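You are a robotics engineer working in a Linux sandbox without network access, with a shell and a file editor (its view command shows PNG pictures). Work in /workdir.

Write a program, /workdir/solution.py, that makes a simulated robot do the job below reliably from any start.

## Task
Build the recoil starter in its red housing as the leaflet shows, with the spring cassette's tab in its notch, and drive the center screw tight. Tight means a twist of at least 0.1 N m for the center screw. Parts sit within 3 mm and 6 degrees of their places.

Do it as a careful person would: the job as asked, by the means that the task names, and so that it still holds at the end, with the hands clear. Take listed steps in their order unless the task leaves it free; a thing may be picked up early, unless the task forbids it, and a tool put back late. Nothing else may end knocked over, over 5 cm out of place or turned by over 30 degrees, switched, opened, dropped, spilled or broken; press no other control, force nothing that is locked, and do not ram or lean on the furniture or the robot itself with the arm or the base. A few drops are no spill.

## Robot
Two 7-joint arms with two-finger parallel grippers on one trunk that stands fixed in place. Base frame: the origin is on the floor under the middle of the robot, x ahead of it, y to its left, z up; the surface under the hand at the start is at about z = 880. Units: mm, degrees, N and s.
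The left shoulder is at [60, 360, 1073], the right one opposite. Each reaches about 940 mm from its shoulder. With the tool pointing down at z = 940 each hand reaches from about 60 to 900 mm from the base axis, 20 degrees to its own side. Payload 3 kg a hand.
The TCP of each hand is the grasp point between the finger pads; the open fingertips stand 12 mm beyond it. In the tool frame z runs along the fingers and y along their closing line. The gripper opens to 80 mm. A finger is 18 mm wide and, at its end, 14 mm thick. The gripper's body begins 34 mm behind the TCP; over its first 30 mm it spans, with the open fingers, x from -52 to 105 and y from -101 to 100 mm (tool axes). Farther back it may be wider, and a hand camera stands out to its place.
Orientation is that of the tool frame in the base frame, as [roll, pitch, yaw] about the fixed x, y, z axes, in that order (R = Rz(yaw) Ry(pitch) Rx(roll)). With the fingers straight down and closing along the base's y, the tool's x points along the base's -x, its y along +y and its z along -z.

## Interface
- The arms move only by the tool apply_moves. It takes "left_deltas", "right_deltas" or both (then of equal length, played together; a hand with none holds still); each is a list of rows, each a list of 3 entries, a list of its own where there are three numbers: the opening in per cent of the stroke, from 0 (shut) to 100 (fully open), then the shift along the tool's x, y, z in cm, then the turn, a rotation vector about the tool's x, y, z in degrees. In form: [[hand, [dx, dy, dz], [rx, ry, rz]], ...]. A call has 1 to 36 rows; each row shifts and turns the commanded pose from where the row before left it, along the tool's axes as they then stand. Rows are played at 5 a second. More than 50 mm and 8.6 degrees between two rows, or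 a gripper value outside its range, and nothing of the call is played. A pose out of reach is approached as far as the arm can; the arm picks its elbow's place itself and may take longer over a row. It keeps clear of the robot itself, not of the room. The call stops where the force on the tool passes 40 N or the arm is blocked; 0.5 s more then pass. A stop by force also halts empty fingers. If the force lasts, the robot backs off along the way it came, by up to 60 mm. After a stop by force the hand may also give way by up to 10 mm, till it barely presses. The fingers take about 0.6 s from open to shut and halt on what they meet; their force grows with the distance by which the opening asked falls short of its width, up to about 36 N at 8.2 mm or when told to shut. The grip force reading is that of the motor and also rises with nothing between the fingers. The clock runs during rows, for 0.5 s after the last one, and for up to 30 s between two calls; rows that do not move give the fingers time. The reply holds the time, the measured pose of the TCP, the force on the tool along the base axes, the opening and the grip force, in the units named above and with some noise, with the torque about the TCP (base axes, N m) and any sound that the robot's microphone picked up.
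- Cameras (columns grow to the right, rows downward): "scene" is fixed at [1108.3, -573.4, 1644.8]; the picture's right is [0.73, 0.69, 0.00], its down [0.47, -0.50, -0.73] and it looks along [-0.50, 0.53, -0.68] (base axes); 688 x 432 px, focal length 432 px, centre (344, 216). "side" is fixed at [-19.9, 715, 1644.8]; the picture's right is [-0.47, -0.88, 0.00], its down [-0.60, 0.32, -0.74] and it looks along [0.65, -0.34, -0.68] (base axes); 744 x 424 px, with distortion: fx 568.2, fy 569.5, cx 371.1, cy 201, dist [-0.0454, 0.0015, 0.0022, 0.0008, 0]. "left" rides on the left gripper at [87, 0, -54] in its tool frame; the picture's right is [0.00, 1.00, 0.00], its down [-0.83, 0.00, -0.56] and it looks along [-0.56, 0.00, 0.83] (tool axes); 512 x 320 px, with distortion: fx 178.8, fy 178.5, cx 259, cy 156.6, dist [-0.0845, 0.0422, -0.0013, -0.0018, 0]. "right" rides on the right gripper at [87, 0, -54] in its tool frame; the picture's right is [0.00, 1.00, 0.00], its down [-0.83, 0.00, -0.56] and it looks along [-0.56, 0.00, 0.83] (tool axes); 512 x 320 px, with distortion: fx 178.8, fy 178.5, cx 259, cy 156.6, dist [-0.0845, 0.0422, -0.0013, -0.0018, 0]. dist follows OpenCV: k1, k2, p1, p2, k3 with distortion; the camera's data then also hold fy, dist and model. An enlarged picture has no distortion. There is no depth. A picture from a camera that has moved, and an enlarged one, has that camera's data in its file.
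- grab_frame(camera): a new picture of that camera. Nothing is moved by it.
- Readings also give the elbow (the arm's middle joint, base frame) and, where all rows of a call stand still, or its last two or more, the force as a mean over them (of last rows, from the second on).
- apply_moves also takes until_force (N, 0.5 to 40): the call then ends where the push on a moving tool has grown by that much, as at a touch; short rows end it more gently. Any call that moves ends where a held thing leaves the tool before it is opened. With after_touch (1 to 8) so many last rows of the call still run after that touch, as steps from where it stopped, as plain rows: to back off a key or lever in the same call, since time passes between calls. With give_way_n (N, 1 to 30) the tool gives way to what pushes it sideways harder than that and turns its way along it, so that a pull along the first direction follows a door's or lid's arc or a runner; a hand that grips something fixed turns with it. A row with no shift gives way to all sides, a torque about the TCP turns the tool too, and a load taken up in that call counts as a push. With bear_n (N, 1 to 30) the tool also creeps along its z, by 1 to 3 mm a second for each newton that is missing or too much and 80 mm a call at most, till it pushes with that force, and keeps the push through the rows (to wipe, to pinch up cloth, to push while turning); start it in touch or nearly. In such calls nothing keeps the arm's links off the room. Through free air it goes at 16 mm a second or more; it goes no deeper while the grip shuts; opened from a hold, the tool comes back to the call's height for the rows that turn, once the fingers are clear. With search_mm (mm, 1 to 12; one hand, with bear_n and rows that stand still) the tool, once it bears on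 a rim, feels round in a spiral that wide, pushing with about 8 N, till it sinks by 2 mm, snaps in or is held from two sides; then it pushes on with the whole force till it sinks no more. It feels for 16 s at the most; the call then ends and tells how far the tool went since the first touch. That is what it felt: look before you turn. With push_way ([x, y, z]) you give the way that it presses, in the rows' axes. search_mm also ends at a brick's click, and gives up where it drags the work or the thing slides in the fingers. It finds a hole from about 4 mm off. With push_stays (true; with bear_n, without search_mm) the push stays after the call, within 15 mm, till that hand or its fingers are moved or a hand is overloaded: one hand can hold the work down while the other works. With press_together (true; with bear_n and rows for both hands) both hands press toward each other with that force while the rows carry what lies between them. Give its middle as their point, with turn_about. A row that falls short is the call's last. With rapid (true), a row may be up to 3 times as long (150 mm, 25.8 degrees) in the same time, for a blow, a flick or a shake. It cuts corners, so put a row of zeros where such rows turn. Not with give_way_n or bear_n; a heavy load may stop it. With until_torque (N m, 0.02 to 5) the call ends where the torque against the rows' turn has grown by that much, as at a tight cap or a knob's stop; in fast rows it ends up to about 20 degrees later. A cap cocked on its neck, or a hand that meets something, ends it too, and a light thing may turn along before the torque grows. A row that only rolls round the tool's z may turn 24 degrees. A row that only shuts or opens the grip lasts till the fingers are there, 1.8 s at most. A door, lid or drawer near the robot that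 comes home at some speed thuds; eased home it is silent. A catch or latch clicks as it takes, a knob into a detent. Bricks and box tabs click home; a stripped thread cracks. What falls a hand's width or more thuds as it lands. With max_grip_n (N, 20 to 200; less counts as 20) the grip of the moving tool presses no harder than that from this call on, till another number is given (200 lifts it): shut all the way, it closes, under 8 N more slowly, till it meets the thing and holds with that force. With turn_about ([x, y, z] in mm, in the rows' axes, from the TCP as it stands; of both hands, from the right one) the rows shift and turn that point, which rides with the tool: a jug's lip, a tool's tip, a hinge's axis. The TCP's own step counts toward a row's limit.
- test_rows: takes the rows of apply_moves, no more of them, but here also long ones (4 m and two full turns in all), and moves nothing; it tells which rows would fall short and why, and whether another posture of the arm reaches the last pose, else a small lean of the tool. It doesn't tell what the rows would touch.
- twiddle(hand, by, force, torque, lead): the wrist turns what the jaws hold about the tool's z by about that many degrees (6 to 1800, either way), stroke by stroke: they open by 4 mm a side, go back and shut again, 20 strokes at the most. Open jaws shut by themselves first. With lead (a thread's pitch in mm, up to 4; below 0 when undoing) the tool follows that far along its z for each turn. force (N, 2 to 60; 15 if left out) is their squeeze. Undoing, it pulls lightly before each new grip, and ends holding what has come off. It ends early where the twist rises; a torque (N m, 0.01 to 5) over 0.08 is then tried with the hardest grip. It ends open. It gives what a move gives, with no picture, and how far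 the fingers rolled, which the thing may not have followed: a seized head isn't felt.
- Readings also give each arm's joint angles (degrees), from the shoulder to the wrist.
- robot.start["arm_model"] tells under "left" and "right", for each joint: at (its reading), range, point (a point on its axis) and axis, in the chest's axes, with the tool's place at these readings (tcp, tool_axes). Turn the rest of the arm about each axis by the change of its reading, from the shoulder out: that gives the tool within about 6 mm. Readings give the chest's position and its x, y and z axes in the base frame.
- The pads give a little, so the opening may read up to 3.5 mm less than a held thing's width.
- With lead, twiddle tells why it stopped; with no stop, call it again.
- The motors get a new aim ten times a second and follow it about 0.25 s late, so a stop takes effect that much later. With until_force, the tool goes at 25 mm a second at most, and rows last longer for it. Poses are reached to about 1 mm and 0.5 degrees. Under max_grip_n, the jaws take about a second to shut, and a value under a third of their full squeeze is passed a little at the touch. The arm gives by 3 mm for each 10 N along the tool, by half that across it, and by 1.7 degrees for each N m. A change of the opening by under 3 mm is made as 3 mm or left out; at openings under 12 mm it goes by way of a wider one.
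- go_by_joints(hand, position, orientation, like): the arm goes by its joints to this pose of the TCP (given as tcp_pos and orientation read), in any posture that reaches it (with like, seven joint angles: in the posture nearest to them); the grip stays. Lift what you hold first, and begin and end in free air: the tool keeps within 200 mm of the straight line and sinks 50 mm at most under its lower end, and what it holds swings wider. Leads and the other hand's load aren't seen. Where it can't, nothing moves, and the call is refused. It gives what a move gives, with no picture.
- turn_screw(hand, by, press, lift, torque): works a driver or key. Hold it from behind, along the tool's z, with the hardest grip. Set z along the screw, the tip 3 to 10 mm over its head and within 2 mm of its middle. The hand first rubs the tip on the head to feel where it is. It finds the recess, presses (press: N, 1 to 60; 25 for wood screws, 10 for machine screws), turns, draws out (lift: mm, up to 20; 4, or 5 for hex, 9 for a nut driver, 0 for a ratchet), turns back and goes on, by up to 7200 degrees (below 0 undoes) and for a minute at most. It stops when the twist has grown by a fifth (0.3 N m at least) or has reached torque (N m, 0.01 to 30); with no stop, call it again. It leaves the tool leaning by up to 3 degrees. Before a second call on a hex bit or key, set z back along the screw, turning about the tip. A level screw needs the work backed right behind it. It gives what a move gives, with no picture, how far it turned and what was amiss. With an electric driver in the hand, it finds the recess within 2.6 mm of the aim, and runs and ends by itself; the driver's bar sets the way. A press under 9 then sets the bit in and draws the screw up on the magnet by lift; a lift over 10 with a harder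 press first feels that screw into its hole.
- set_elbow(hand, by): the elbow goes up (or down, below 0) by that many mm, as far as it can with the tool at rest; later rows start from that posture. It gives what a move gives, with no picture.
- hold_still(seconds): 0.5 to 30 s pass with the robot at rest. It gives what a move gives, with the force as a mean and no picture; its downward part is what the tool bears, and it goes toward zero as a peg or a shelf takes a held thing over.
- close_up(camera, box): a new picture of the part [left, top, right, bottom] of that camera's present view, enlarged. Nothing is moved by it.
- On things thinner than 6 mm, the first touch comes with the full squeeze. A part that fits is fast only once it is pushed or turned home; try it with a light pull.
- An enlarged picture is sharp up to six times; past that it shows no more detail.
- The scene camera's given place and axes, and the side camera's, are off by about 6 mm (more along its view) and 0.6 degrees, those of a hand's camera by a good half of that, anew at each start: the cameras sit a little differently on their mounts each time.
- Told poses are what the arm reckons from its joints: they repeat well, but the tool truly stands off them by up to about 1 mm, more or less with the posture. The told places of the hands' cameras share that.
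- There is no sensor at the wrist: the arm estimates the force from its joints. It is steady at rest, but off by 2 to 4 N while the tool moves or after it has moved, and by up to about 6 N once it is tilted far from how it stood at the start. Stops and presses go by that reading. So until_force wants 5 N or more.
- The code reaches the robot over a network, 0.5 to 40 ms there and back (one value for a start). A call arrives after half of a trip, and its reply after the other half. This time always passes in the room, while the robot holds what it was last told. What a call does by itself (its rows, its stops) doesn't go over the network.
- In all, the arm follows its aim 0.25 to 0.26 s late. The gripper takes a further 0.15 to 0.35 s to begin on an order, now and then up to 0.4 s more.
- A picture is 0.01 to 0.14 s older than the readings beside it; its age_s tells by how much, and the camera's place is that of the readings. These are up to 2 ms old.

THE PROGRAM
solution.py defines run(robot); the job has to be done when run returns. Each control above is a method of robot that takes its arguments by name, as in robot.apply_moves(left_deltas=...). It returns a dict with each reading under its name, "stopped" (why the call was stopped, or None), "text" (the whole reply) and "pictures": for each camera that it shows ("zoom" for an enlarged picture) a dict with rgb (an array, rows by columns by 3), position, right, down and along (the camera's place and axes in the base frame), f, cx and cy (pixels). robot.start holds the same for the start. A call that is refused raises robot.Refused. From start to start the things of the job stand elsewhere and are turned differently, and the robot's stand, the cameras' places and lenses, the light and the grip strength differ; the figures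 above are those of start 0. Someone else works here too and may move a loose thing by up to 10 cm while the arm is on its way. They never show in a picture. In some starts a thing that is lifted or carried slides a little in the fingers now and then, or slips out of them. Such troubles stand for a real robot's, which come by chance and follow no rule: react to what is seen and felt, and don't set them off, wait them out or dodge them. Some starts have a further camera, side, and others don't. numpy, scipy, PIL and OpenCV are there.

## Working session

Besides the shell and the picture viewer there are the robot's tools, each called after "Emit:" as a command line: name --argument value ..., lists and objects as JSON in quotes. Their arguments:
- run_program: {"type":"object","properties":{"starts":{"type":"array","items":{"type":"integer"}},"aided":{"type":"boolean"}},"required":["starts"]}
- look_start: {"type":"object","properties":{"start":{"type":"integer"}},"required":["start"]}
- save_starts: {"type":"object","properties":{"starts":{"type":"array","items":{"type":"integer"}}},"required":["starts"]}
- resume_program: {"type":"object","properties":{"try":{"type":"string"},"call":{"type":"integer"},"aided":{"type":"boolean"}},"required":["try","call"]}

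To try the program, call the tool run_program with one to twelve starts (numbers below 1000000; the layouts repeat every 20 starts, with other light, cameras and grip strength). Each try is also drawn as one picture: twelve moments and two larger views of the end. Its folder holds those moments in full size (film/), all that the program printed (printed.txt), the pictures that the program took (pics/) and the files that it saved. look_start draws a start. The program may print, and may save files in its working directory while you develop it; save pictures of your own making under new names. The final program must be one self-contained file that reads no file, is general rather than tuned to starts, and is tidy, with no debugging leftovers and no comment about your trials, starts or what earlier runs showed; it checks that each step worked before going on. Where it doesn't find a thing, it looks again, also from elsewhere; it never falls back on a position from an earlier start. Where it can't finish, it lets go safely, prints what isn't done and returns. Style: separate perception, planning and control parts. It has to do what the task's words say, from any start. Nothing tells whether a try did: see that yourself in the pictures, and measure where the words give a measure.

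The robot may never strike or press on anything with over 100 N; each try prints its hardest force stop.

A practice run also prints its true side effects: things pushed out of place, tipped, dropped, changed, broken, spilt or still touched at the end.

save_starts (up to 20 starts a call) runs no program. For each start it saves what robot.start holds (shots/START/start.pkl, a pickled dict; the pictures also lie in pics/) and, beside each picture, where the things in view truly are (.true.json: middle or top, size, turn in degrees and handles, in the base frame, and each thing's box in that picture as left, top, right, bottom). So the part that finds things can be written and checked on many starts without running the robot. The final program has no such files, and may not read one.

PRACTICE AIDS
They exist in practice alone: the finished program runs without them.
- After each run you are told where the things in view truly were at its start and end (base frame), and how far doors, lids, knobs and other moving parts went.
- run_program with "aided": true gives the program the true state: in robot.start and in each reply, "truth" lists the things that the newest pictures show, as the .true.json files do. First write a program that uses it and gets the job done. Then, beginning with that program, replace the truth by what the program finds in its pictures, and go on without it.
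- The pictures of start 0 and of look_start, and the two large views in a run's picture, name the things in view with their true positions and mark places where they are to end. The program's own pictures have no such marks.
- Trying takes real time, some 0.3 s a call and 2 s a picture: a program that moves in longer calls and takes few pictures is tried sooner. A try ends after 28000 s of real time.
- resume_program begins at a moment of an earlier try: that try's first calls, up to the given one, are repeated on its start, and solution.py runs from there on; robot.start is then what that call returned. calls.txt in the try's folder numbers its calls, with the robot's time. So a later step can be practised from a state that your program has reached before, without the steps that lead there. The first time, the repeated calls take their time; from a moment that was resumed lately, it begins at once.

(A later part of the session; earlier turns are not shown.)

```bash
cd /workdir; sed -n 1,330p dev/src/d_plan.py
```

```text
# ---------------------------------------------------------------------------
# Planning: what is where, and which poses the hands take
# ---------------------------------------------------------------------------

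TABLE_HEIGHT = 880.0
LOOKOUT_HEIGHT = 158.0   # of the fingertips over the board, for searching
CLEAR_HEIGHT = 80.0      # over the board, an empty hand passes all of the kit
SIDE_ROOM = 280.0        # a looking hand keeps within this to either side of the housing, and so over the board
CROSSING = 150.0         # a hand goes this far into the other one's half at most
SPARE = 8.0              # the open fingers are this much wider than what they take
APPROACH = 28.0          # from this far off a grasp gets its last look
STAND_OFF = 110.0        # from this far off a hand goes straight to the other one
STROKE = 96.0            # the driver's turn at one go
DRIVING_HAND = 'right'   # a clockwise stroke begins on this hand's own side, which leaves the other room to look
TIGHT = 0.35             # the twist that the screw is seen to bear in the end
LEANS = [*range(-180, -30, 10), *range(-30, 30, 5), *range(30, 180, 10)]
PAD_SPOTS = lattice((0, -3, 3, -6, 6), (2.5, 4, 5.5, 8))  # off the pad's middle line, and back from its tip


@dataclass(eq=False)
class Item:
    """One thing on the bench: its seat on another thing, and where it was last seen."""
    part: Part
    base: object = None
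    seat: np.ndarray = None
    thread: float = 0               # how far it is screwed down from that seat
    pose: np.ndarray = None
    seated: bool = False
    doubtful: bool = False          # a look-alike would have shown as well
    fallen: bool = False            # it slipped from a hand, and has not been taken up since
    buried: bool = False            # it fell in beside the reel
    home: np.ndarray = None         # where it was first taken from
    whereabouts: np.ndarray = None  # where to begin searching when it is not at its pose
    refused: list = field(default_factory=list)  # tool poses from which it could not be taken
    nudged: list = field(default_factory=list)   # tool poses from which it was nudged
    mirages: list = field(default_factory=list)  # places where it seemed to be, but was not when the hand came

    @property
    def untouched(self):
        return self.home is None and not self.refused

    @property
    def middle(self):
        return point_in(self.pose, self.part.shape.middle)

    def goal(self, like, exact=False):
        """Its seated pose; of equivalent ones, the one nearest to the given pose.

        The exact one is where it would be if its base sat just right, too.
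        """
        base = self.base
        goal = (base.goal(base.pose) if exact and base.base else base.pose) @ self.seat
        spin = azimuth((inverse(goal) @ levelled(like))[:3, 0])
        period = self.part.period
        return goal @ spun(round(spin / period) * period if period else spin)

    def forget_if_doubtful(self):
        if self.pose is not None and self.doubtful:
            self.mirages.append(self.middle)
            self.pose = None

    def at_home(self):
        away = length(self.middle - point_in(self.home, self.part.shape.middle))
        return away < 20 and angle_between(axis(self.pose), axis(self.home)) < 12

    def sits(self, shift=2, turn=4):
        if self.base is None:
            return True
        goal = self.goal(self.pose)
        away = self.middle - point_in(goal, self.part.shape.middle)
        away[2] -= np.clip(away[2], -self.thread, 0)
        return length(away) < shift and difference(goal, self.pose)[1] < turn and self.base.sits()


class Bench:
    """The things of the job, in the leaflet's order."""

    def __init__(self):
        self.housing = Item(HOUSING, seated=True)
        self.cassette = Item(CASSETTE, self.housing, pose(5 * UP))
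        self.reel = Item(REEL, self.housing, pose(15 * UP))
        self.collar = Item(COLLAR, self.housing, pose(38 * UP))
        self.pawls = [Item(PAWL, self.reel, spun(spin) @ pose([*-PAWL_HOLE, 22.75])) for spin in (0, 180)]
        self.plate = Item(PLATE, self.housing, pose(48 * UP))
        self.screw = Item(SCREW, self.plate, pose(3 * UP), thread=6)
        self.driver = Item(DRIVER)
        self.layers = [[self.cassette], [self.reel], [self.collar, *self.pawls], [self.plate], [self.screw]]
        self.steps = sum(self.layers, [])
        self.items = [self.housing, *self.steps, self.driver]

    @property
    def level(self):
        """The height of the board."""
        return TABLE_HEIGHT if self.housing.pose is None else origin(self.housing.pose)[2]

    @property
    def table(self):
        return self.level - BOARD_THICKNESS * (self.housing.pose is not None)

    @property
    def top(self):
        """The height of what is built so far."""
        return max((origin(item.pose)[2] + item.part.shape.hull[:, 2].max() for item in self.items
                    if item.seated and item.pose is not None), default=self.level + CLEAR_HEIGHT)

    @property
    def ceiling(self):
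        """The height at which a hand passes everything; a part that has fallen may stand on end in the housing."""
        fallen = [item.part.shape for item in self.items if item.fallen and not item.seated]
        return max([self.top, *(self.level + 10 + 2 * shape.radius for shape in fallen)]) + 10

    @property
    def ground(self):
        """The shapes and poses of the board and the table, once the housing has shown where they are."""
        return [] if self.housing.pose is None else self.fixtures(BOARD, RACKS, TABLE)

    @property
    def thread_left(self):
        """The gap between the screw's head and the plate."""
        return max(0.0, origin(self.screw.pose)[2] + HEAD_UNDERSIDE - origin(self.plate.pose)[2] - PLATE_TOP)

    @property
    def exposed(self):
        """The seated parts that others do not cover."""
        covers = {self.cassette: [self.reel], self.reel: self.pawls, **dict.fromkeys(self.layers[2], [self.plate])}
        covered = [item for item, others in covers.items() if all(other.seated for other in others)]
        return [item for item in self.steps if item.seated and item not in covered]

    def fixtures(self, *shapes):
        """These shapes that go with the board, each with its pose."""
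        return [(shape, levelled(self.housing.pose)) for shape in shapes]

    def above(self, item):
        """The parts that go in over this one, topmost first."""
        index = [item in layer for layer in self.layers].index(True)
        return sum(self.layers[index + 1:], [])[::-1]

    def may_be_inside(self, item):
        """Whether the item has been handled and is not known to be out of the housing."""
        if item.home is None:
            return False
        return item.pose is None or length((item.middle - origin(self.housing.pose))[:2]) < WALL.radius

    def beside_reel(self, item, frame):
        """Whether the item in this pose lies in the gap round the reel, too deep for the fingers."""
        if not self.reel.seated or item in self.layers[0] + self.layers[1]:
            return False
        points = placed(inverse(self.housing.pose) @ frame, item.part.shape.hull)
        return (length(points.mean(0)[:2]) < WALL.radius - 4
                and points[:, 2].min() < FLANGE_TOP - 4 and points[:, 2].max() < FLANGE_TOP + 6)

    def is_twin(self, item, frame):
        """Whether another part of the item's kind is known to be at this pose."""
        middle = point_in(frame, item.part.shape.middle)
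        return any(length(point_in(other, shape.middle) - middle) < 8
                   for shape, other in self.besides(item) if shape is item.part.shape)

    def share_out_pawls(self):
        """The pawl nearer to the housing goes in first."""
        poses = sorted((pawl.pose for pawl in self.pawls),
                       key=lambda frame: np.inf if frame is None else difference(frame, self.housing.pose)[0])
        for pawl, frame in zip(self.pawls, poses):
            pawl.pose = frame

    def besides(self, *left_out):
        """The shapes and poses of the known things, but for these."""
        return [(item.part.shape, item.pose) for item in self.items if item.pose is not None and item not in left_out]

    def update_assembly(self, item, frame):
        """Takes a new pose of one seated thing; the others shift with it."""
        shift = origin(frame) - origin(item.pose)
        for other in self.items:
            if other.seated:
                other.pose = shifted(other.pose, shift)
        item.pose = frame

    def move_board(self, change):
        """The board has slid, and all that is on it with it."""
        for item in self.items:
            item.pose, item.home = (None if old is None else change @ old for old in (item.pose, item.home))
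            item.mirages = []


class Reach:
    """What one arm can reach, from the robot's own model of it."""

    def __init__(self, start, side):
        model = start['arm_model'][side]
        joints, pointing = np.array(model['point']), np.array(model['tool_axes'])[2]
        wrist = joints[4] - model['tcp']
        self.shoulder = np.array(start['chest position']) + joints[0] @ np.array(start['chest axes'])
        self.side = np.sign(joints[0][1])
        self.span = length(joints[3] - joints[0]) + length(joints[4] - joints[3])
        self.wrist_back, self.wrist_aside = abs(wrist @ pointing), length(np.cross(wrist, pointing))
        self.sense = np.sign(np.dot(model['axis'][6], pointing))
        self.limits = model['range'][6]

    def _flange(self, position, pointing):
        """From the shoulder to the back of the hand, and its direction across the hand."""
        arm = position - self.wrist_back * pointing - self.shoulder
        return arm, unit(arm - np.sum(arm * pointing, -1, keepdims=True) * pointing)

    def margin(self, tools):
        """How much farther the arm could stretch."""
        arm, outward = self._flange(origin(tools), axis(tools))
        return self.span - length(arm - self.wrist_aside * outward)

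    def twist(self, tools):
        """About what the last joint reads."""
        outward = self._flange(origin(tools), axis(tools))[1]
        across = np.einsum('...i,...ij->...j', outward, tools[..., :3, :3]) * [-1, 1, 0]
        return wrapped(self.sense * azimuth(across), np.mean(self.limits))

    def can_twist(self, tools):
        twist = self.twist(tools)
        return (twist > self.limits[0] + 2) & (twist < self.limits[1] - 2)

    def tool(self, position, pointing, twist):
        outward = self._flange(position, pointing)[1]
        x = -heading(self.sense * twist)[:2] @ [outward, np.cross(pointing, outward)]
        frame = pose(position)
        frame[:3, :3] = np.column_stack([x, np.cross(pointing, x), pointing])
        return frame

    def strain(self, tools, rise=0.0):
        """A cost of holding the tool so and of rising from there; infinite out of reach."""
        margin = np.minimum(self.margin(tools), self.margin(shifted(tools, rise * UP)))
        cost = (np.maximum(14 - margin, 0) / 8) ** 2 + (self.twist(tools) / 130) ** 2
        own_side = origin(tools)[..., 1] * self.side > -CROSSING
        return np.where((margin > 2) & own_side & self.can_twist(tools), cost, np.inf)

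    def within(self, tool, margin=3):
        """The tool pose, drawn toward the shoulder until it is in reach."""
        while self.margin(tool) < margin:
            tool = shifted(tool, unit(self.shoulder - origin(tool)) * [2, 2, 0])
        return tool

    def viewpoint(self, point, height, aside, turn):
        """A tool pose at this height from which the camera sees the point clear of the fingers."""
        yaw = azimuth(point - self.shoulder) + turn
        position = np.array([*point[:2], height]) + heading(yaw + 90) * aside
        return self.within(pointing_down(position, yaw - aside / 3))

    def route(self, start, end, floor, load):
        """Poses from start to end on which the hand and its load stay above the floor and the wrist unwinds."""
        points = np.vstack([finger_points(FULL_OPENING), PALM_POINTS, load])
        twists = self.twist(start), self.twist(end)
        count = 1 + int(max(difference(start, end)[0] / 60, abs(twists[1] - twists[0]) / 24,
                            angle_between(axis(start), axis(end)) / 12))
        route = []
        for share in np.linspace(0, 1, count + 1):
            position, pointing, twist = ((1 - share) * a + share * b for a, b in
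                                         ((origin(start), origin(end)), (axis(start), axis(end)), twists))
            tool = self.tool(position, unit(pointing), twist)
            tool = shifted(tool, max(0, floor - placed(tool, points)[:, 2].min()) * UP)
            route.append(self.within(tool, 20 if 0 < share < 1 else 3))
        return route + [end]


def clearance(tools, points, things, floor=-np.inf):
    """For each tool pose, the least gap of its points."""
    batches = (tools[first:first + 200] for first in range(0, len(tools), 200))
    return np.concatenate([[], *(gaps(placed(batch, points), things, floor).min(1) for batch in batches)])


def way_out(tools):
    """The steepest way up that leads along the pads."""
    closing = tools[..., :3, 1]
    return unit(UP - closing[..., 2:] * closing)


def crowding(first, second, widths):
    """For pairs of grasps on one part, a cost of the hands being so near each other; infinite if they touch."""
    costs = 0
    for relative, (own, other) in ((inverse(first) @ second, widths), (inverse(second) @ first, widths[::-1])):
        hand = [(PALM, np.eye(4)), (finger_shape(own), FINGER_AXES)]
        fingers = clearance(relative, np.vstack([finger_points(other), finger_points(other + SPARE)]), hand)
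        palm = clearance(relative, PALM_POINTS, hand)
        costs += np.where((fingers > 1) & (palm > 6), (np.maximum(4 - fingers, 0) / 1.4) ** 2, np.inf)
    return costs


class Grasps:
    """Grasps of one width on a part: a table of tool poses in the part's frame, and what each costs.

    If they go all round, each row is the one before it, turned on about the part's axis.
    """

    def __init__(self, part, width, tools, costs, all_round=False):
        self.width, self.tools, self.costs, self.all_round = width, tools, costs, all_round
        itself = [(part.shape, np.eye(4))]
        self.fingers, self.palm = (clearance(tools.reshape(-1, 4, 4), points, itself).reshape(tools.shape[:2])
                                   for points in (finger_points(width + 6), PALM_POINTS))

    def costs_at(self, frame, things, floor, spare, steepest, wanted):
        """A cost for each wanted grasp with the part in this pose; infinite where the hand has no room."""
        tools = frame @ self.tools
        tilts = angle_between(axis(tools), -UP)
        fingers, palm = np.where(wanted & (tilts <= steepest), self.fingers, 0), self.palm.copy()
        shut, opened = finger_points(self.width), finger_points(self.width + spare)
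        for room, points, height in ((fingers, opened, 0), (palm, PALM_POINTS, 0),
                                     (fingers, shut, 0), (fingers, opened, 12)):
            can = (fingers > 0.2) & (palm > 4)
            raised = shifted(tools[can], height * way_out(tools[can]))
            room[can] = np.minimum(room[can], clearance(raised, points, things, floor))
        overhang = (tools[..., 0, :3] @ PALM_POINTS.T).max(-1)
        cramped = ((np.maximum(3 - fingers, 0) / 1.4) ** 2 + ((10 - palm) / 4) ** 2
                   + (np.maximum(overhang - 60, 0) / 50) ** 2)
        return np.where((fingers > 0.2) & (palm > 4), self.costs + (tilts / 12) ** 2 + cramped, np.inf)


@cache
def jaw_grasps(part, jaw):
    """All grasps by one jaw of a part."""
    closings = heading(np.arange(0, 360, 15)) if jaw.direction is None else np.outer((1, -1), jaw.direction)
    pointing = X if abs(closings[0, 2]) > 0.9 else -UP
    square = pose(np.tile(jaw.point, (len(closings), 1)))
    square[:, :3, :3] = np.stack(np.broadcast_arrays(np.cross(closings, pointing), closings, pointing), -1)
    lean, offset, depth = np.array([(lean, *spot) for lean in LEANS if abs(lean) <= jaw.lean for spot in PAD_SPOTS]).T
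    tools = square[:, None] @ pose(turn=np.outer(lean, Y)) @ pose(np.outer(offset, X) + np.outer(depth - FINGERTIP, UP))
    costs = jaw.cost + ((8 - depth) / 3.5) ** 2 + (offset / 3.5) ** 2
    return Grasps(part, jaw.width, tools, costs, jaw.direction is None)


def firm_grasps(part):
    return [jaw_grasps(part, jaw) for jaw in part.jaws]
```

```bash
cd /workdir; sed -n 330,640p dev/src/d_plan.py
```

```text
def makeshift_grasps(part, frame):
    """Pinches from above on whatever of the part comes between the pads, good enough to move it aside."""
    leans = pose(turn=[lean for lean in lattice(*[range(-45, 46, 15)] * 2, (0,)) if length(lean) < 48])
    turns = inverse(frame) @ (leans[:, None] @ pointing_down(0 * UP, np.arange(0, 360, 15))).reshape(-1, 4, 4)
    turns = moved_to(turns, part.shape.middle)
    body = placed(inverse(turns), part.shape.hull)
    x, y, z = np.moveaxis(body, -1, 0).copy()
    found = []
    for offset, depth in lattice(np.linspace(-1, 1, 11) * (part.shape.radius + 2), (3.5, 5.5, 8, 12, 18, 24)):
        aside = np.abs(x - offset)
        tip = np.min(z, 1, where=aside < 8.7, initial=1e3) + depth
        rim, ends, spots, slips = np.maximum(aside - 8.7, z - tip[:, None]), [], [], []
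        for across in (y, -y):
            ends.append(np.max(across, 1, where=rim < 0, initial=-1e3))
            slips.append(ends[-1] - np.max(across, 1, where=rim < -1.5, initial=-2e3))
            touching = (rim < 0) & (across > ends[-1][:, None] - 0.8)
            spots.append(np.einsum('ij,ijk->ik', touching, body) / (touching.sum(1)[:, None] + 1e-9))
        tools = turns @ pose(np.column_stack([offset + 0 * tip, (ends[0] - ends[1]) / 2, tip - FINGERTIP]))
        costs = (12 + (angle_between(spots[0] - spots[1], Y) / 10) ** 2 + 10 * np.max(slips, 0) ** 2
                 + (offset / 15) ** 2 + 12 / depth)
        found.append((tools, costs, np.ceil((ends[0] + ends[1]) / 3) * 3))
    tools, costs, widths = map(np.concatenate, zip(*found))
    good = (costs < 60) & (widths > 3) & (widths <= FULL_OPENING - SPARE)
    return [Grasps(part, width, tools[None, good & (widths == width)], costs[good & (widths == width)])
            for width in np.unique(widths[good])]


@dataclass
class Choice:
    """What some grasps cost one arm, with the part in one pose; a round part may be spun for them."""
    side: str
    grasps: Grasps
    costs: np.ndarray
    spins: np.ndarray

    @property
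    def possible(self):
        return np.isfinite(self.costs)


@dataclass
class Transfer:
    """How a part gets from where it is to a goal: by which arm, held how, and let go in which pose."""
    side: str
    grasp: np.ndarray
    width: float
    goal: np.ndarray
    cost: float
    onward: object = None  # how the other hand goes on with it from that goal
    shrink: float = 4      # by how much the fingers may shut farther than the width
    press: float = 0       # of a nudge: how far the fingers go on down after a touch


def cheapest(options):
    return min((option for option in options if np.isfinite(option.cost)), key=lambda option: option.cost, default=None)


class Planner:
    def __init__(self, start, bench):
        self.bench = bench
        self.reach = {side: Reach(start, side) for side in ('left', 'right')}

    def nearer_arm(self, point):
        return min(self.reach, key=lambda side: length(point - self.reach[side].shoulder))

    def beyond(self, point, room):
        """By how much the point lies farther to the left, or below 0 to the right, than this from the housing."""
        aside = point[1] - (0 if self.bench.housing.pose is None else origin(self.bench.housing.pose)[1])
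        return aside - np.clip(aside, -room, room)

    def in_reach(self, point):
        return (point[0] > 300 and abs(self.beyond(point, SIDE_ROOM)) < 170
                and any(reach.margin(pointing_down(point)) > -40 for reach in self.reach.values()))

    @property
    def straight_ahead(self):
        return np.mean([reach.shoulder + 0.9 * reach.span * X for reach in self.reach.values()], 0)

    @property
    def open_spot(self):
        """A place on the table, before the board, where both hands have room."""
        return np.array([origin(self.bench.housing.pose)[0] - 225, self.straight_ahead[1], self.bench.table])

    def free_spot(self, item):
        """The place by the open spot where no other thing lies."""
        spots, room = self.open_spot + np.outer((0, 1, -1, 2, -2), 80 * Y), 60
        for other in self.bench.items:
            if other is not item and other.pose is not None:
                room = np.minimum(room, length(spots - other.middle) - other.part.shape.radius)
        return spots[np.argmax(room)]

    def parking(self, side):
        reach = self.reach[side]
        return pointing_down([reach.shoulder[0] + 470, reach.shoulder[1] - reach.side * 50, self.bench.level + 200])

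    def retreat(self, side):
        """A place farther back and higher up than the parking place."""
        return shifted(self.parking(side), [-120, self.reach[side].side * 30, 130])

    def waiting(self, side, tool, load):
        """Where a loaded hand in this pose goes out of the way: low over the bare table."""
        reach = self.reach[side]
        place = np.array([reach.shoulder[0] + 420, reach.side * 240, origin(tool)[2]])
        tool = reach.tool(place, axis(tool), reach.twist(tool))
        return shifted(tool, (self.bench.level + 15 - placed(tool, np.vstack([load, PALM_POINTS]))[:, 2].min()) * UP)

    def intrudes(self, side, tool):
        """Whether a hand in this pose is far into the other one's half."""
        return bool(np.min(placed(tool, PALM_POINTS)[:, 1] * self.reach[side].side) < -200)

    def lookouts(self, centre):
        """Places over which to search, from the centre outward, as far as an arm gets."""
        offsets = lattice((0, -150, -300), (0, -190, 190, -380, 380, -570, 570), (0,))
        spots = offsets + [*centre[:2], self.bench.level]
        spots = [spot for spot in spots if spot[0] > 350 and abs(self.beyond(spot, SIDE_ROOM)) < 130]
        return sorted(spots, key=lambda spot: length((spot - centre)[:2]))

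    def viewpoint(self, side, point, height, aside):
        """A tool pose for a view of the point, turned round it as far as it takes to see past the housing's wall."""
        reach, housing = self.reach[side], self.bench.housing.pose
        height = max(self.bench.level + height, self.bench.ceiling) + FINGERTIP
        tools = [reach.viewpoint(point, height, aside, turn) for turn in (0, 40, -40, 80, -80, 120, -120, 160, -160)]
        around = point + 4 * heading(np.arange(0, 360, 90))
        for tool in tools if housing is not None else ():
            local = inverse(housing) @ tool
            hidden = WALL.hides(placed(inverse(housing), around), point_in(local, CAMERA_PLACE))
            handy = tool is tools[0] or reach.can_twist(tool) and placed(local, PALM_POINTS)[:, 0].max() < 130
            if hidden.sum() < 2 and handy:
                return tool
        return tools[0]

    def obstacles(self, item):
        return self.bench.besides(item) + self.bench.fixtures(BOARD, RACKS, KEEP_OUT)

    def floor_under(self, item, frame):
        return min(self.bench.level, lowest(item.part.at_rest(frame), frame))

    def choices(self, item, grasps, frame, spare, steepest, rise, wanted=True):
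        """For each arm that can, what it costs to hold the item by these grasps in this pose and to rise from there."""
        strains = {side: reach.strain(frame @ grasps.tools, rise) for side, reach in self.reach.items()}
        wanted = wanted & np.isfinite(list(strains.values())).any(0)
        costs = grasps.costs_at(frame, self.obstacles(item), self.floor_under(item, frame), spare, steepest, wanted)
        choices = [Choice(side, grasps, costs + strain, np.zeros(costs.shape)) for side, strain in strains.items()]
        return [choice for choice in choices if choice.possible.any()]

    def takings(self, item, kinds, frame):
        """The choices for taking the item from this pose; what has failed before costs more."""
        rise = max(APPROACH, item.seated * (item.part.entry + 10))
        choices = [choice for grasps in kinds for choice in self.choices(item, grasps, frame, SPARE, 48, rise)]
        for choice, tool in itertools.product(choices, item.refused):
            distance, angle = difference(tool, (frame @ choice.grasps.tools).reshape(-1, 4, 4))
            choice.costs += 6 * np.exp(-(distance / 4) ** 2 - (angle / 25) ** 2).reshape(choice.costs.shape)
        return choices

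    def leavings(self, item, goal, steepest):
        """The choices for leaving the item at the goal."""
        rise = max(self.bench.top + 8 - lowest(item.part.shape, goal), 15)
        choices = [choice for grasps in firm_grasps(item.part)
                   for choice in self.choices(item, grasps, goal, 5, steepest, rise)]
        for choice in choices:
            if item.part.period == 0 and choice.grasps.all_round:
                costs = choice.costs
                choice.spins = (costs.argmin(0) - np.arange(len(costs))[:, None]) * 360 / len(costs)
                choice.costs = np.broadcast_to(costs.min(0), costs.shape)
        return choices

    @staticmethod
    def transfer(takings, leavings, goal):
        """The best way for one hand to bring an item to the goal, if there is one."""
        options = []
        for taking, leaving in itertools.product(takings, leavings):
            if (taking.side, taking.grasps) == (leaving.side, leaving.grasps):
                costs, grasps = taking.costs + leaving.costs, taking.grasps
                best = np.unravel_index(costs.argmin(), costs.shape)
                end = goal @ spun(leaving.spins[best])
                options.append(Transfer(taking.side, grasps.tools[best], grasps.width, end, costs[best]))
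        return cheapest(options)

    def meeting(self, grasps):
        """The best pose for a part that both hands hold by these grasps, over the open spot, and its cost."""
        across = swing(axis(grasps['right']) - axis(grasps['left']), Y)
        frames = pose(self.open_spot * [1, 1, 0], np.outer(np.arange(0, 360, 10), Y)) @ pose(turn=across)
        depths = np.min([placed(frames @ grasp, PALM_POINTS)[..., 2].min(1) for grasp in grasps.values()], 0)
        frames = shifted(frames, np.outer(self.bench.level + 30 - np.minimum(depths, -30), UP))
        costs = -depths / 50
        for side, grasp in grasps.items():
            reach, tools = self.reach[side], frames @ grasp
            costs += reach.strain(tools) + (angle_between(axis(tools), -UP) / 40) ** 2
            costs += ((reach.twist(tools) - np.mean(reach.limits)) / 110) ** 6
        return frames[costs.argmin()], costs.min()

    def relay(self, takings, leavings, goal):
        """The best way for one hand to take an item and pass it to the other, if there is one."""
        options = []
        for first, second in itertools.product(takings, leavings):
            if first.side == second.side:
                continue
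            gives, takes = first.grasps.tools[first.possible], second.grasps.tools[second.possible]
            costs = first.costs[first.possible][:, None] + second.costs[second.possible]
            costs[axis(gives) @ axis(takes).T > -0.25] = np.inf
            i, k = np.divmod(np.argsort(costs, axis=None)[:min(4000, np.isfinite(costs).sum())], len(takes))
            costs = costs[i, k] + crowding(gives[i], takes[k], (first.grasps.width, second.grasps.width))
            for best in np.argsort(costs)[:min(40, np.isfinite(costs).sum())]:
                give, take, spin = gives[i[best]], takes[k[best]], second.spins[second.possible][k[best]]
                frame, cost = self.meeting({first.side: give, second.side: take})
                options.append(Transfer(first.side, give, first.grasps.width, frame, cost + costs[best],
                                        Transfer(second.side, take, second.grasps.width, goal @ spun(spin), 0)))
        return cheapest(options)

    def delivery(self, item):
        """How the item gets to its seat: by one hand if that is easy, else from hand to hand."""
        goal = item.goal(item.pose)
        choices = self.takings(item, firm_grasps(item.part), item.pose), self.leavings(item, goal, 30)
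        direct = self.transfer(*choices, goal)
        return direct if direct and direct.cost < 35 else self.relay(*choices, goal) or direct

    def homing(self, item):
        """The best way for one hand to lay the item back where it came from, if there is one."""
        takings = self.takings(item, firm_grasps(item.part), item.pose)
        return self.transfer(takings, self.leavings(item, item.home, 48), item.home)

    def removal(self, item):
        """The best way to lay the item on the open spot so that it comes to rest there, if there is one."""
        part, spot, options = item.part, self.free_spot(item), []
        takings = self.takings(item, firm_grasps(part) + makeshift_grasps(part, item.pose), item.pose)
        limit = min((taking.costs.min() for taking in takings), default=0) + 25
        turns = [(0 * UP, 60)]
        for (rank, rest), tilt in itertools.product(enumerate(part.bare_rests), (0, 15, 30)):
            turn = swing(item.pose[:3, :3] @ rest, UP)
            turns.append((turn - unit(turn) * min(tilt, length(turn)), 5 * rank + tilt / 3))
        for (turn, drawback), yaw in itertools.product(turns, range(30, 360, 60)):
            frame = spun(yaw) @ pose(turn=turn) @ item.pose
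            goal = shifted(frame, spot - [*point_in(frame, part.shape.middle)[:2], lowest(part.shape, frame)])
            if part is DRIVER and self.driving(goal) is None:
                drawback += 50
            for taking in (taking for taking in takings if taking.costs.min() < limit):
                leavings = self.choices(item, taking.grasps, goal, 5, 48, 50, taking.costs < limit)
                option = self.transfer([taking], leavings, goal)
                if option:
                    options.append(replace(option, cost=option.cost + drawback, shrink=option.width - 2.5))
        return cheapest(options)

    @staticmethod
    def nudge_starts(item, bearing):
        """Where shut fingers stand to push the item this way, or to drag it by its top: tool pose, press and cost."""
        body, way, tips = placed(item.pose, item.part.shape.hull), heading(bearing), finger_points(0)
        crest = body[body[:, 2] > body[:, 2].max() - 1.5].mean(0)
        for yaw in bearing + np.arange(0, 360, 90):
            for aside, height in itertools.product((0, -5, 5, -10, 10), (1.5, 6)):
                place = [*item.middle[:2], body[:, 2].min() + FINGERTIP + height] + aside * heading(bearing + 90)
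                tool = pointing_down(place, yaw)
                behind = (body @ way).min() - (placed(tool, tips[tips[:, 2] > 0]) @ way).max() - 2
                yield shifted(tool, behind * way), -1, (aside / 3) ** 2 + 2 * height
            for ahead, lean in itertools.product((1, 5, 9), (0, 10, 16)):
                tool = pointing_down(crest + ahead * way - 4 * UP, yaw, lean) @ pose(-FINGERTIP * UP)
                yield tool, 1.5, 15 + ahead + lean / 2

    def nudge(self, item):
        """The best straight stroke with shut fingers that brings the item into the open, if there is one."""
        things, pitfalls = self.obstacles(item), [(REEL_GAP, self.bench.housing.pose)] if self.bench.reel.seated else []
        body, hand = placed(item.pose, item.part.shape.hull[::5]), np.vstack([finger_points(0), PALM_POINTS])
        surroundings = item.middle + np.vstack([heading(np.arange(0, 360, 20)) * radius for radius in range(12, 48, 5)])
        runs, options = np.arange(0, 81, 4), []
        for bearing in range(0, 360, 15):
            shifts = pose(np.outer(runs, heading(bearing)))
            blocked = np.mean(gaps(placed(shifts, body), things + pitfalls) < -1, 1)
            cramped = np.mean(gaps(placed(shifts, surroundings), things) < 0, 1)
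            drawback = (400 * np.maximum.accumulate(blocked) + 100 * (blocked + cramped) + runs / 60
                        + length(item.middle + origin(shifts) - self.open_spot) / 15)
            for tool, press, cost in self.nudge_starts(item, bearing):
                clear = clearance(shifts @ tool, hand, things, self.bench.table) > 0.8
                cost += sum(10 * np.exp(-(difference(tool, tried)[0] / 6) ** 2) for tried in item.nudged)
                for side, reach in self.reach.items() if clear[0] else ():
                    costs = np.maximum.accumulate(np.where(clear, reach.strain(shifts @ tool, 20), np.inf))
                    costs += np.maximum(20 - reach.margin(shifts @ pointing_down(item.middle)), 0) / 4
                    costs = np.where(runs > 10, costs + drawback + cost, np.inf)
                    goal = shifts[costs.argmin()] @ item.pose
                    options.append(Transfer(side, inverse(item.pose) @ tool, 0, goal, costs.min(), press=press))
        return cheapest(options)

    def over_screw(self, side):
        """The upright tool pose whose fingertips go round the screw's head."""
        head = point_in(self.bench.screw.pose, (HEAD_UNDERSIDE + 1.3) * UP)
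        return pointing_down(head + FINGERTIP * UP, azimuth(head - self.reach[side].shoulder))

    def driving(self, frame):
        """The best way to take the driver from this pose and stand it on the screw, at the start of a stroke."""
        head, reach = point_in(self.bench.screw.pose, HEAD_TOP * UP), self.reach[DRIVING_HAND]
        for taking in self.takings(self.bench.driver, [jaw_grasps(DRIVER, DRIVING_JAW)], frame):
            if taking.side == DRIVING_HAND:
                grasp = taking.grasps.tools[np.unravel_index(taking.costs.argmin(), taking.costs.shape)]
                goal = pose(head) @ spun(azimuth(head - reach.shoulder) + 15 + STROKE / 2 - azimuth(axis(grasp)))
                cost = taking.costs.min() + reach.strain(goal @ spun([0, -STROKE]) @ grasp, 20).sum()
                return cheapest([Transfer(taking.side, grasp, DRIVING_JAW.width, goal, cost)])
        return None

    def side_views(self, side, point):
        """Two tool poses from which a hand sees a point that the other hand stands over."""
        reach = self.reach[side]
        bearings = azimuth(reach.shoulder - point) - reach.side * np.array([15, 52])
        return [reach.within(pointing_down(point + heading(bearing) * away + 80 * UP, bearing + 180, 12))
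                for bearing, away in zip(bearings, (160, 190))]
```

```bash
cd /workdir; cat dev/src/c_vision.py
```

```text
# ---------------------------------------------------------------------------
# Perception: pictures in, poses out
# ---------------------------------------------------------------------------

def camera_pose(picture):
    """A picture's told camera pose: x to the right, y down, z along the view."""
    axes = np.column_stack([picture['right'], picture['down'], picture['along']])
    return pose(picture['position'], Rotation.from_matrix(axes).as_rotvec(degrees=True))


class View:
    """An undistorted picture, where it was taken from, and what stood in the way."""

    def __init__(self, picture, camera, white=None, blinds=()):
        self.rgb = picture['rgb'].astype(np.float32)
        self.focal, self.centre = picture['f'], np.array([picture['cx'], picture['cy']])
        self.size = np.array(self.rgb.shape[1::-1])
        self.camera, self.white, self.blinds = camera, white, list(blinds)
        self.tone = cv2.GaussianBlur(np.log(self.rgb + 25), (0, 0), 0.8)
        self.maps = {}

    @property
    def eye(self):
        return origin(self.camera)

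    def pixels(self, points):
        local = (points - self.eye) @ self.camera[:3, :3]
        return self.centre + self.focal * local[..., :2] / np.maximum(local[..., 2:], 1)

    def rays(self, pixels):
        flat = (np.asarray(pixels, float) - self.centre) / self.focal
        return np.concatenate([flat, 1 + 0 * flat[..., :1]], -1) @ self.camera[:3, :3].T

    def on_level(self, pixels, height):
        """The points at this height that the pixels show."""
        rays = self.rays(pixels)
        return self.eye + rays * ((height - self.eye[2]) / np.minimum(rays[..., 2], -0.05))[..., None]

    def scale(self, point):
        """Pixels per mm at a point."""
        return self.focal / max((point - self.eye) @ axis(self.camera), 20)

    def within(self, pixels, border=2):
        return np.all((pixels > border) & (pixels < self.size - border), -1)

    def lookup(self, image, pixels):
        cells = np.clip(pixels, 0, self.size - 1).astype(int)
        return image[cells[..., 1], cells[..., 0]]

    def unblocked(self, points, others=()):
        """Which points neither the fingers nor these other things hide."""
        free = np.ones(len(points), bool)
        for shape, frame in [*self.blinds, *others]:
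            back = inverse(frame)
            free &= ~shape.hides(placed(back, points), point_in(back, self.eye))
        return free

    def open_map(self):
        """The pixels that the fingers leave free."""
        if 'open' not in self.maps:
            image = np.ones(self.rgb.shape[:2], np.uint8)
            for shape, frame in self.blinds:
                for solid in shape.solids:
                    corners = [[*xy, z] for xy in solid.corners for z in (solid.low, solid.high)]
                    cv2.fillConvexPoly(image, cv2.convexHull(self.pixels(placed(frame, corners)).astype(np.int32)), 0)
            self.maps['open'] = cv2.erode(image, np.ones((5, 5), np.uint8)) > 0
        return self.maps['open']

    def edge_map(self, blur):
        """Per pixel, how sure an edge is there, as a vector at twice the angle of its normal."""
        blur = 2 ** round(np.log2(max(blur, 1)))
        if blur not in self.maps:
            tone = cv2.GaussianBlur(self.tone, (0, 0), blur / 2) if blur > 1 else self.tone
            du, dv = (cv2.Sobel(tone, cv2.CV_32F, *order) * (blur + 1) / 8 for order in ((1, 0), (0, 1)))
            double = np.dstack([np.sum(du * du - dv * dv, 2), np.sum(2 * du * dv, 2)])
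            strength = np.sqrt(length(double))[..., None]
            sure = unit(double) * strength / (strength + 0.09)
            self.maps[blur] = cv2.GaussianBlur(sure, (0, 0), blur / 3)
        return self.maps[blur]

    def colour_map(self, colour):
        """Per pixel, whether it may belong to a thing of this colour."""
        if colour not in self.maps:
            red, green, blue = np.moveaxis(np.log((cv2.GaussianBlur(self.rgb, (0, 0), 1) + 8) / self.white), 2, 0)
            self.maps[colour] = (colour(red - green, green - blue, green) * self.open_map()).astype(np.float32)
        return self.maps[colour]

    def patch_map(self, colour, radius):
        """Per pixel, by how much more of the colour lies within this many pixels than round about."""
        shrink = min(1.0, 6 / radius)
        image = cv2.resize(self.colour_map(colour), None, fx=shrink, fy=shrink, interpolation=cv2.INTER_AREA)
        inner, outer = (cv2.GaussianBlur(image, (0, 0), radius * shrink * share) for share in (0.6, 1.6))
        return cv2.resize(inner - outer, self.size, interpolation=cv2.INTER_CUBIC)

    def nearest_edges(self, pixels, normals, reach):
        """Along each normal, the offset to the likeliest edge, and that edge's weight."""
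        steps = np.arange(-reach - 1, reach + 1.01, 0.5)
        across = pixels[:, None] + steps[:, None] * normals[:, None] - 0.5
        along = normals[:, None, ::-1] * [1, -1]
        profile = np.mean([cv2.remap(self.tone, (across + k * along).astype(np.float32), None, cv2.INTER_LINEAR,
                                     borderMode=cv2.BORDER_REPLICATE) for k in (-1.5, 0, 1.5)], 0)
        slope = length(profile[:, 2:] - profile[:, :-2])
        before, here, after = slope[:, :-2], slope[:, 1:-1], slope[:, 2:]
        steps = steps[2:-2]
        merit = np.sqrt(here) * ((here >= after) & (here > before)) * np.exp(-(steps / reach) ** 2)
        best = merit.argmax(1)
        before, here, after = (values[np.arange(len(best)), best] for values in (before, here, after))
        offsets = steps[best] + np.clip((before - after) / np.minimum(before - 2 * here + after, -1e-9), -1, 1) / 4
        return offsets, (merit.max(1) > 0.1) * np.minimum(1, here / 0.06)


def likeness(shape, frames, view, blur, colour=None, stride=1):
    """How well the shape, at each of many poses, lies on a view's edges and colours: 0 to 1."""
    eyes = np.einsum('nij,ni->nj', frames[:, :3, :3], view.eye - origin(frames))
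    points, tangents, facing = shape.contours(eyes, stride)
    pixels = view.pixels(placed(frames, points))
    du, dv = np.moveaxis(unit(view.pixels(placed(frames, points + 0.1 * tangents)) - pixels), -1, 0)
    edge = view.lookup(view.edge_map(blur * view.scale(origin(frames).mean(0))), pixels)
    agreement = np.maximum(edge[..., 0] * (dv * dv - du * du) - edge[..., 1] * 2 * du * dv, -0.1)
    shown = view.within(pixels) & view.lookup(view.open_map(), pixels)
    score = np.sum(facing * np.where(shown, agreement, 0.15), 1) / np.maximum(facing.sum(1), 1)
    if colour:
        pixels = view.pixels(placed(frames, shape.core))
        shown = view.within(pixels) & view.lookup(view.open_map(), pixels)
        score *= 0.2 + 0.8 * np.where(shown, view.lookup(view.colour_map(colour), pixels), 0.6).mean(1)
    return score


def climb(shape, frames, views, spread, colour=None, rounds=6, crowd=400):
    """Random search from these poses for the likest one.

    The spread gives the first steps: shifts along and turns about the base axes.
    Returns the pose and its likeness.
    """
    random = np.random.default_rng(1)
    spread = np.array(spread, float)
    for step in np.geomspace(1, min(0.15, 0.5 / spread[0]), rounds):
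        parents = frames[random.integers(len(frames), size=crowd)]
        change = random.normal(size=(crowd, 6)) * spread * step
        middles = point_in(parents, shape.middle)
        frames = np.vstack([frames, pose(middles + change[:, :3], change[:, 3:]) @ shifted(parents, -middles)])
        blur = max(spread[0] * step * 0.8, 0.35)
        scores = np.mean([likeness(shape, frames, view, blur, colour, 2) for view in views], 0)
        frames = frames[np.argsort(-scores)[:crowd // 20]]
    return frames[0], scores.max()


@dataclass(order=True)
class Fit:
    """A fitted pose, and the share of the expected contours that were found on it."""
    pose: np.ndarray = field(compare=False)
    support: float


def visible_contours(shape, frame, view, others):
    eye = point_in(inverse(frame), view.eye)
    points, tangents, facing = (piece[0] for piece in shape.contours(eye[None]))
    points, tangents = points[facing], tangents[facing] @ frame[:3, :3].T
    world = placed(frame, points)
    keep = view.within(view.pixels(world), 4) & ~shape.hides(points, eye) & view.unblocked(world, others)
    return points[keep], unit(view.pixels(world + 0.1 * tangents) - view.pixels(world))[keep, ::-1] * [1, -1]


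def fit(sights, frame, slack, others, reaches, pivot):
    """Draws a pose onto the edges in some views.

    The sights are pairs of shape and view.  The slack is how far the pose may
    be from the given one, along and about the shape's own axes at the pivot.
    """
    anchor = inverse(frame @ pose(pivot))
    slack = np.maximum(slack, 1e-3)
    misses, weights = np.zeros(0), np.zeros(0)
    for reach in reaches:
        targets = []
        for shape, view in sights:
            points, normals = visible_contours(shape, frame, view, others)
            if len(points):
                pixels = view.pixels(placed(frame, points))
                span = max(2, round(reach * view.scale(point_in(frame, shape.middle))))
                offsets, weight = view.nearest_edges(pixels, normals, span)
                targets.append((view, points, normals, np.sum(pixels * normals, 1) + offsets, weight, span))
        for _ in range(4 if targets else 0):
            slopes, misses, weights, robust = [], [], [], []
            for view, points, normals, target, weight, span in targets:
                world = placed(frame, points)
                pixels = view.pixels(world)
                pull = np.column_stack([normals * view.focal, -np.sum(normals * (pixels - view.centre), 1)])
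                pull = pull @ view.camera[:3, :3].T @ frame[:3, :3] / ((world - view.eye) @ axis(view.camera))[:, None]
                slopes.append(np.hstack([pull, np.radians(np.cross(points - pivot, pull))]))
                misses.append(target - np.sum(pixels * normals, 1))
                weights.append(weight)
                robust.append(weight / (1 + (misses[-1] / max(0.6, span / 4)) ** 2))
            slopes, misses, weights, robust = map(np.concatenate, (slopes, misses, weights, robust))
            away = anchor @ frame @ pose(pivot)
            away = np.r_[origin(away), turn_of(away)]
            trust = robust / 2
            step = np.linalg.solve(slopes.T * trust @ slopes + np.diag(slack ** -2.0),
                                   slopes.T @ (trust * misses) - away / slack ** 2)
            frame = frame @ pose(step[:3] + pivot, step[3:]) @ pose(-np.asarray(pivot))
    return Fit(frame, np.sum(weights * (np.abs(misses) < 1.2)) / max(len(misses), 25))


def calibrate(pictures, openings, told_mount):
    """A hand camera's true pose on the tool and its white, from pictures of the fingers."""
    sights = [(finger_shape(opening), View(picture, told_mount)) for picture, opening in zip(pictures, openings)]
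    frames = pose(lattice(*[np.arange(-12, 13)] * 3)) @ FINGER_AXES
    frame = frames[np.argmax(sum(likeness(shape, frames, view, 1, stride=2) for shape, view in sights))]
    found = fit(sights, frame, [5, 5, 5, 0.35, 0.35, 0.35], [], (1, 0.6, 0.4, 0.3, 0.3),
                point_in(inverse(frame), origin(told_mount)))
    view, backs = sights[-1][1], lattice(np.array([-1, 1]) * (openings[-1] / 2 + 11.8), range(-3, 8), (8.7,))
    white = np.median(view.lookup(view.rgb, view.pixels(placed(found.pose, backs))), 0) + 8
    return FINGER_AXES @ inverse(found.pose) @ told_mount, white, found.support


def patches(part, view, level):
    """The pixels about which the part's colour gathers at the part's size, strongest first."""
    colour, _, radius = part.mark
    size = radius * view.scale(view.on_level(view.size / 2, level))
    mass = view.patch_map(colour, size)
    rows, columns = np.nonzero((mass > 0.05) & (mass >= cv2.dilate(mass, np.ones((int(size * 0.8) * 2 + 1,) * 2))))
    order = np.argsort(-mass[rows, columns])
    return np.column_stack([columns, rows])[order] + 0.5


def postures(part, tidy):
    """The ways the part may lie: the shape that shows, poses with its mark at the origin, and how loose the tilt is.

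    A tidy part is level on its first rest.  Else it is on any of them, or leans from there, or has tumbled any way.
    On its edge, it shows its colour only at the top of its rim.
    """
    random, centred, ways = np.random.default_rng(2), pose(-np.asarray(part.mark[1])), []
    for rest in part.rests:
        frame = pose(turn=swing(unit(rest), UP)) @ centred
        alike = part.period == 0 and abs(rest[2]) == 1
        ways.append((part.at_rest(frame), frame[None] if alike else spun(np.arange(0, 360, 5)) @ frame, 0))
        leans = pose(turn=random.normal(size=(300, 3)) * [18, 18, 0])
        ways.append((part.at_rest(frame), leans @ spun(random.uniform(0, 360, 300)) @ frame, 8))
    if part.rolls:
        yaws, spins = map(spun, random.uniform(0, 360, (2, 1500)))
        on_edge = pose(random.normal(size=(1500, 3)) * [8, 8, 3] - 0.8 * part.mark[2] * UP, 90 * X)
        ways.append((part.shape, yaws @ on_edge @ spins @ centred, 0))
    tumbles = pose(turn=Rotation.from_quat(random.normal(size=(1500, 4))).as_rotvec(degrees=True))
    return ways[:1] if tidy else [*ways, (part.shape, tumbles @ centred, 12)]


def unlikeliness(part, frame, tilt):
    """A thing is taken to lean, and even more to be upside down, only on clear evidence."""
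    upside_down = tilt_of(frame) > (100 if all(abs(rest[2]) == 1 for rest in part.rests) else 135)
    return (0.1 if part.shape.radius < 20 else 0.05) * (tilt > 0) + 0.25 * upside_down


def sunk(part, frame, others):
    """The share of the part that would be inside the other things in this pose."""
    return np.mean(gaps(placed(frame, part.at_rest(frame).core), others) < 0)


def oddness(part, frame, things):
    """Grows where the part in this pose would lie inside the things, or where they would not bear it."""
    if not things:
        return 0.0
    hull = placed(frame, part.shape.hull)
    bearing = hull[gaps(hull, things) < 5] - placed(frame, part.shape.core).mean(0)
    overhang = -np.max(bearing @ heading(np.arange(0, 360, 30)).T, 0, initial=-30).min()
    without_holes = [thing for thing in things if thing[0] in (BOARD, TABLE)]
    overlap = -min(gaps(placed(frame, part.at_rest(frame).hull), things).min(), gaps(hull, without_holes).min())
    return np.clip((overlap - 2) / 30, 0, 0.25) + np.clip((overhang - 5) / 100, 0, 0.1)


def guess(part, tidy, view, table, others, ground):
    """Poses at which a wide view may show the part, each with its likeness, best first."""
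    guesses = []
    stray = max(2.0, part.mark[2] / 5)
    twins = [point_in(frame, part.mark[1]) for shape, frame in others if shape is part.shape]
    for pixel in patches(part, view, table + 10)[:30 if tidy else 24]:
        on_twin = any(length(view.pixels(twin) - pixel) < 0.7 * part.mark[2] * view.scale(twin) for twin in twins)
        if on_twin or tidy and not view.unblocked(view.on_level(pixel[None], table + 10), others):
            continue
        ray = view.on_level(pixel, np.linspace(table + 80, table, 41))
        beneath = ray[np.argmin(np.r_[view.unblocked(ray, others + ground)[:-1], False]), 2]
        headroom = np.clip(table + 65 - beneath, 1, part.shape.radius)
        lifts = np.arange(-10 * bool(part.standing), headroom, 10) if others else [0]
        found = []
        for shape, frames, tilt in postures(part, tidy):
            heights = beneath - placed(frames, part.shape.hull[::4])[..., 2].min(1)
            frames = np.vstack([shifted(frames, view.on_level(pixel, heights + lift)) for lift in lifts])
            frame, score = climb(shape, frames, [view], [stray, stray, 5, tilt, tilt, 10], part.colour)
            found.append((frame, score - unlikeliness(part, frame, tilt) - 0.15 * (sunk(part, frame, others) > 0.3)))
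        guesses.append(max(found, key=lambda pair: pair[1]))
    return sorted(guesses, key=lambda pair: -pair[1])


def refine(shape, views, frame, others, slack):
    """Fits a shape that is near this pose; the slack is for shift, height, tilt and spin."""
    shift, height, tilt, spin = slack
    return fit([(shape, view) for view in views], frame, [shift, shift, height, tilt, tilt, spin], others,
               (1.5, 1.0, 0.6, 0.4), shape.middle)


def track(shape, views, frame, others, slack):
    """Follows a shape that is expected at this pose but may have moved by a few times the slack.

    A farther pose, and then a spun one, must each be clearly better to be believed.
    """
    shift, height, tilt, spin = slack
    far, _ = climb(shape, frame[None], views, np.array([shift, shift, height, tilt, tilt, spin]) * 1.5)
    straight = moved_to(turned(frame, swing(axis(frame), axis(far)), origin(frame)), origin(far))
    best = refine(shape, views, frame, others, slack)
    for start in (straight, far) if spin else (straight,):
        found = refine(shape, views, start, others, slack)
        best = found if found.support > best.support + 0.04 else best
    return best


def align(views, shape, frame, others, slack=1.5):
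    """Moves the cameras of views from one place, so that they show the shape at just this pose.

    Tells whether the shape showed.
    """
    found = track(shape, views, frame, others, (slack, slack, 0.3, 0.5))
    for view in views if found.support > 0.4 else ():
        view.camera = frame @ inverse(found.pose) @ view.camera
    return found.support > 0.4


def respun(part, views, found, others):
    """Checks a fit's spin, which only small features may show, against all others."""
    if not part.period:
        return found
    shape, pivot = part.at_rest(found.pose), np.asarray(part.mark[1], float)
    frames = found.pose @ pose(pivot) @ spun(np.arange(9, part.period - 8, 1.5)) @ pose(-pivot)
    start = frames[np.argmax(sum(likeness(shape, frames, view, 0.8) for view in views))]
    start, _ = climb(shape, start[None], views, [1.5, 1.5, 1.5, 0, 0, 3], rounds=4, crowd=200)
    other = refine(shape, views, start, others, (2, 2, 0.5, 4))
    gain = np.mean([np.diff(likeness(shape, np.stack([found.pose, other.pose]), view, 0.8)) for view in views])
    return other if other.support + gain > found.support + 0.03 else found


def unspun(part, frame):
    """Of a round part's equivalent poses, the one with its x uppermost, or ahead when it is upright."""
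    if part.period:
        return frame
    return frame @ spun(azimuth((UP if 20 < tilt_of(frame) < 160 else X) @ frame[:3, :3]))


def awry(part, frame):
    """By how many degrees the part is off all ways in which it rests on a level top."""
    angles = [angle_between(UP @ unspun(part, frame)[:3, :3], rest) for rest in part.rests]
    return min(angles + [abs(tilt_of(frame) - 90)] * part.rolls)


def triangulated(part, views, mark):
    """The point near the mark at which the part's colour gathers in all views."""
    colour, _, radius = part.mark
    points = mark + lattice(*[np.arange(-20, 21, 2.5)] * 3)
    masses = [view.lookup(view.patch_map(colour, radius * view.scale(mark)), view.pixels(points)) for view in views]
    return points[np.argmax(np.sum(masses, 0))]


def likeliest(part, tidy, views, frame, others, ground):
    """The best fit of a part, in any posture, near this pose; and its merit."""
    mark = point_in(frame, part.mark[1])
    marks = [*(mark + unit(mark - views[0].eye) * np.linspace(-20, 20, 7)[:, None]), triangulated(part, views, mark)]
    stray = max(2.5, part.mark[2] / 8)
    results = []
    for shape, frames, tilt in postures(part, tidy) + [(part.shape, shifted(frame, -mark)[None], 12)] * (not tidy):
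        frames = np.vstack([shifted(frames, point) for point in marks])
        start, score = climb(shape, frames, views, [stray, stray, stray, tilt, tilt, 10], part.colour, 7, 600)
        spin = 5 * (part.period > 0 or tilt_of(start) > 10)
        found = refine(part.at_rest(start), views, start, others, (3, 3, tilt + 0.2, spin))
        drawback = unlikeliness(part, start, tilt) + 2 * oddness(part, found.pose, others + ground)
        results.append((found, found.support + score - drawback))
    return max(results, key=lambda result: result[1])


def identify(part, tidy, views, frame, others, ground):
    """The pose of a part that lies about there, from enlarged views.

    Half of its support is the likeness, and a part in an odd pose gets less.  The
    arm's own error differs a little from view to view, so each view is judged by itself.
    """
    results = [likeliest(part, tidy, views, frame, others, ground)]
    while len(results) < 3 and results[-1][0].support < 0.7:
        results.append(likeliest(part, tidy, views, results[-1][0].pose, others, ground))
    frame = respun(part, views, max(results, key=lambda result: result[1])[0], others).pose
    shape, marks = part.at_rest(frame), []
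    for view in views:
        found = track(shape, [view], frame, others, (1, 1, 0.5, 0.5))
        marks += [found.support, *likeness(shape, found.pose[None], view, 0.35, part.colour)]
    drawback = min(awry(part, frame), 20) / 250 + oddness(part, frame, others + ground)
    drawback += 0.2 * (sunk(part, frame, others) > 0.6)
    return Fit(unspun(part, frame), np.mean(marks) - drawback)


def slid_housing(view, frame):
    """About where a wide view shows the housing that may have slid from this pose."""
    return climb(RIM, pose(lattice(*[np.arange(-120, 121, 6)] * 2, (0,))) @ frame, [view], (5, 5, 0, 0, 0, 6), red)[0]


def oriented_housing(views, frame):
    """Of the housing's three like-looking poses, the one with its black pull handle in place."""
    frames = frame @ spun([0, 120, 240])
    dark = sum(view.lookup(view.colour_map(black), view.pixels(placed(frames, PULL_HANDLE))).mean(1) for view in views)
    return frames[np.argmax(dark)]
```

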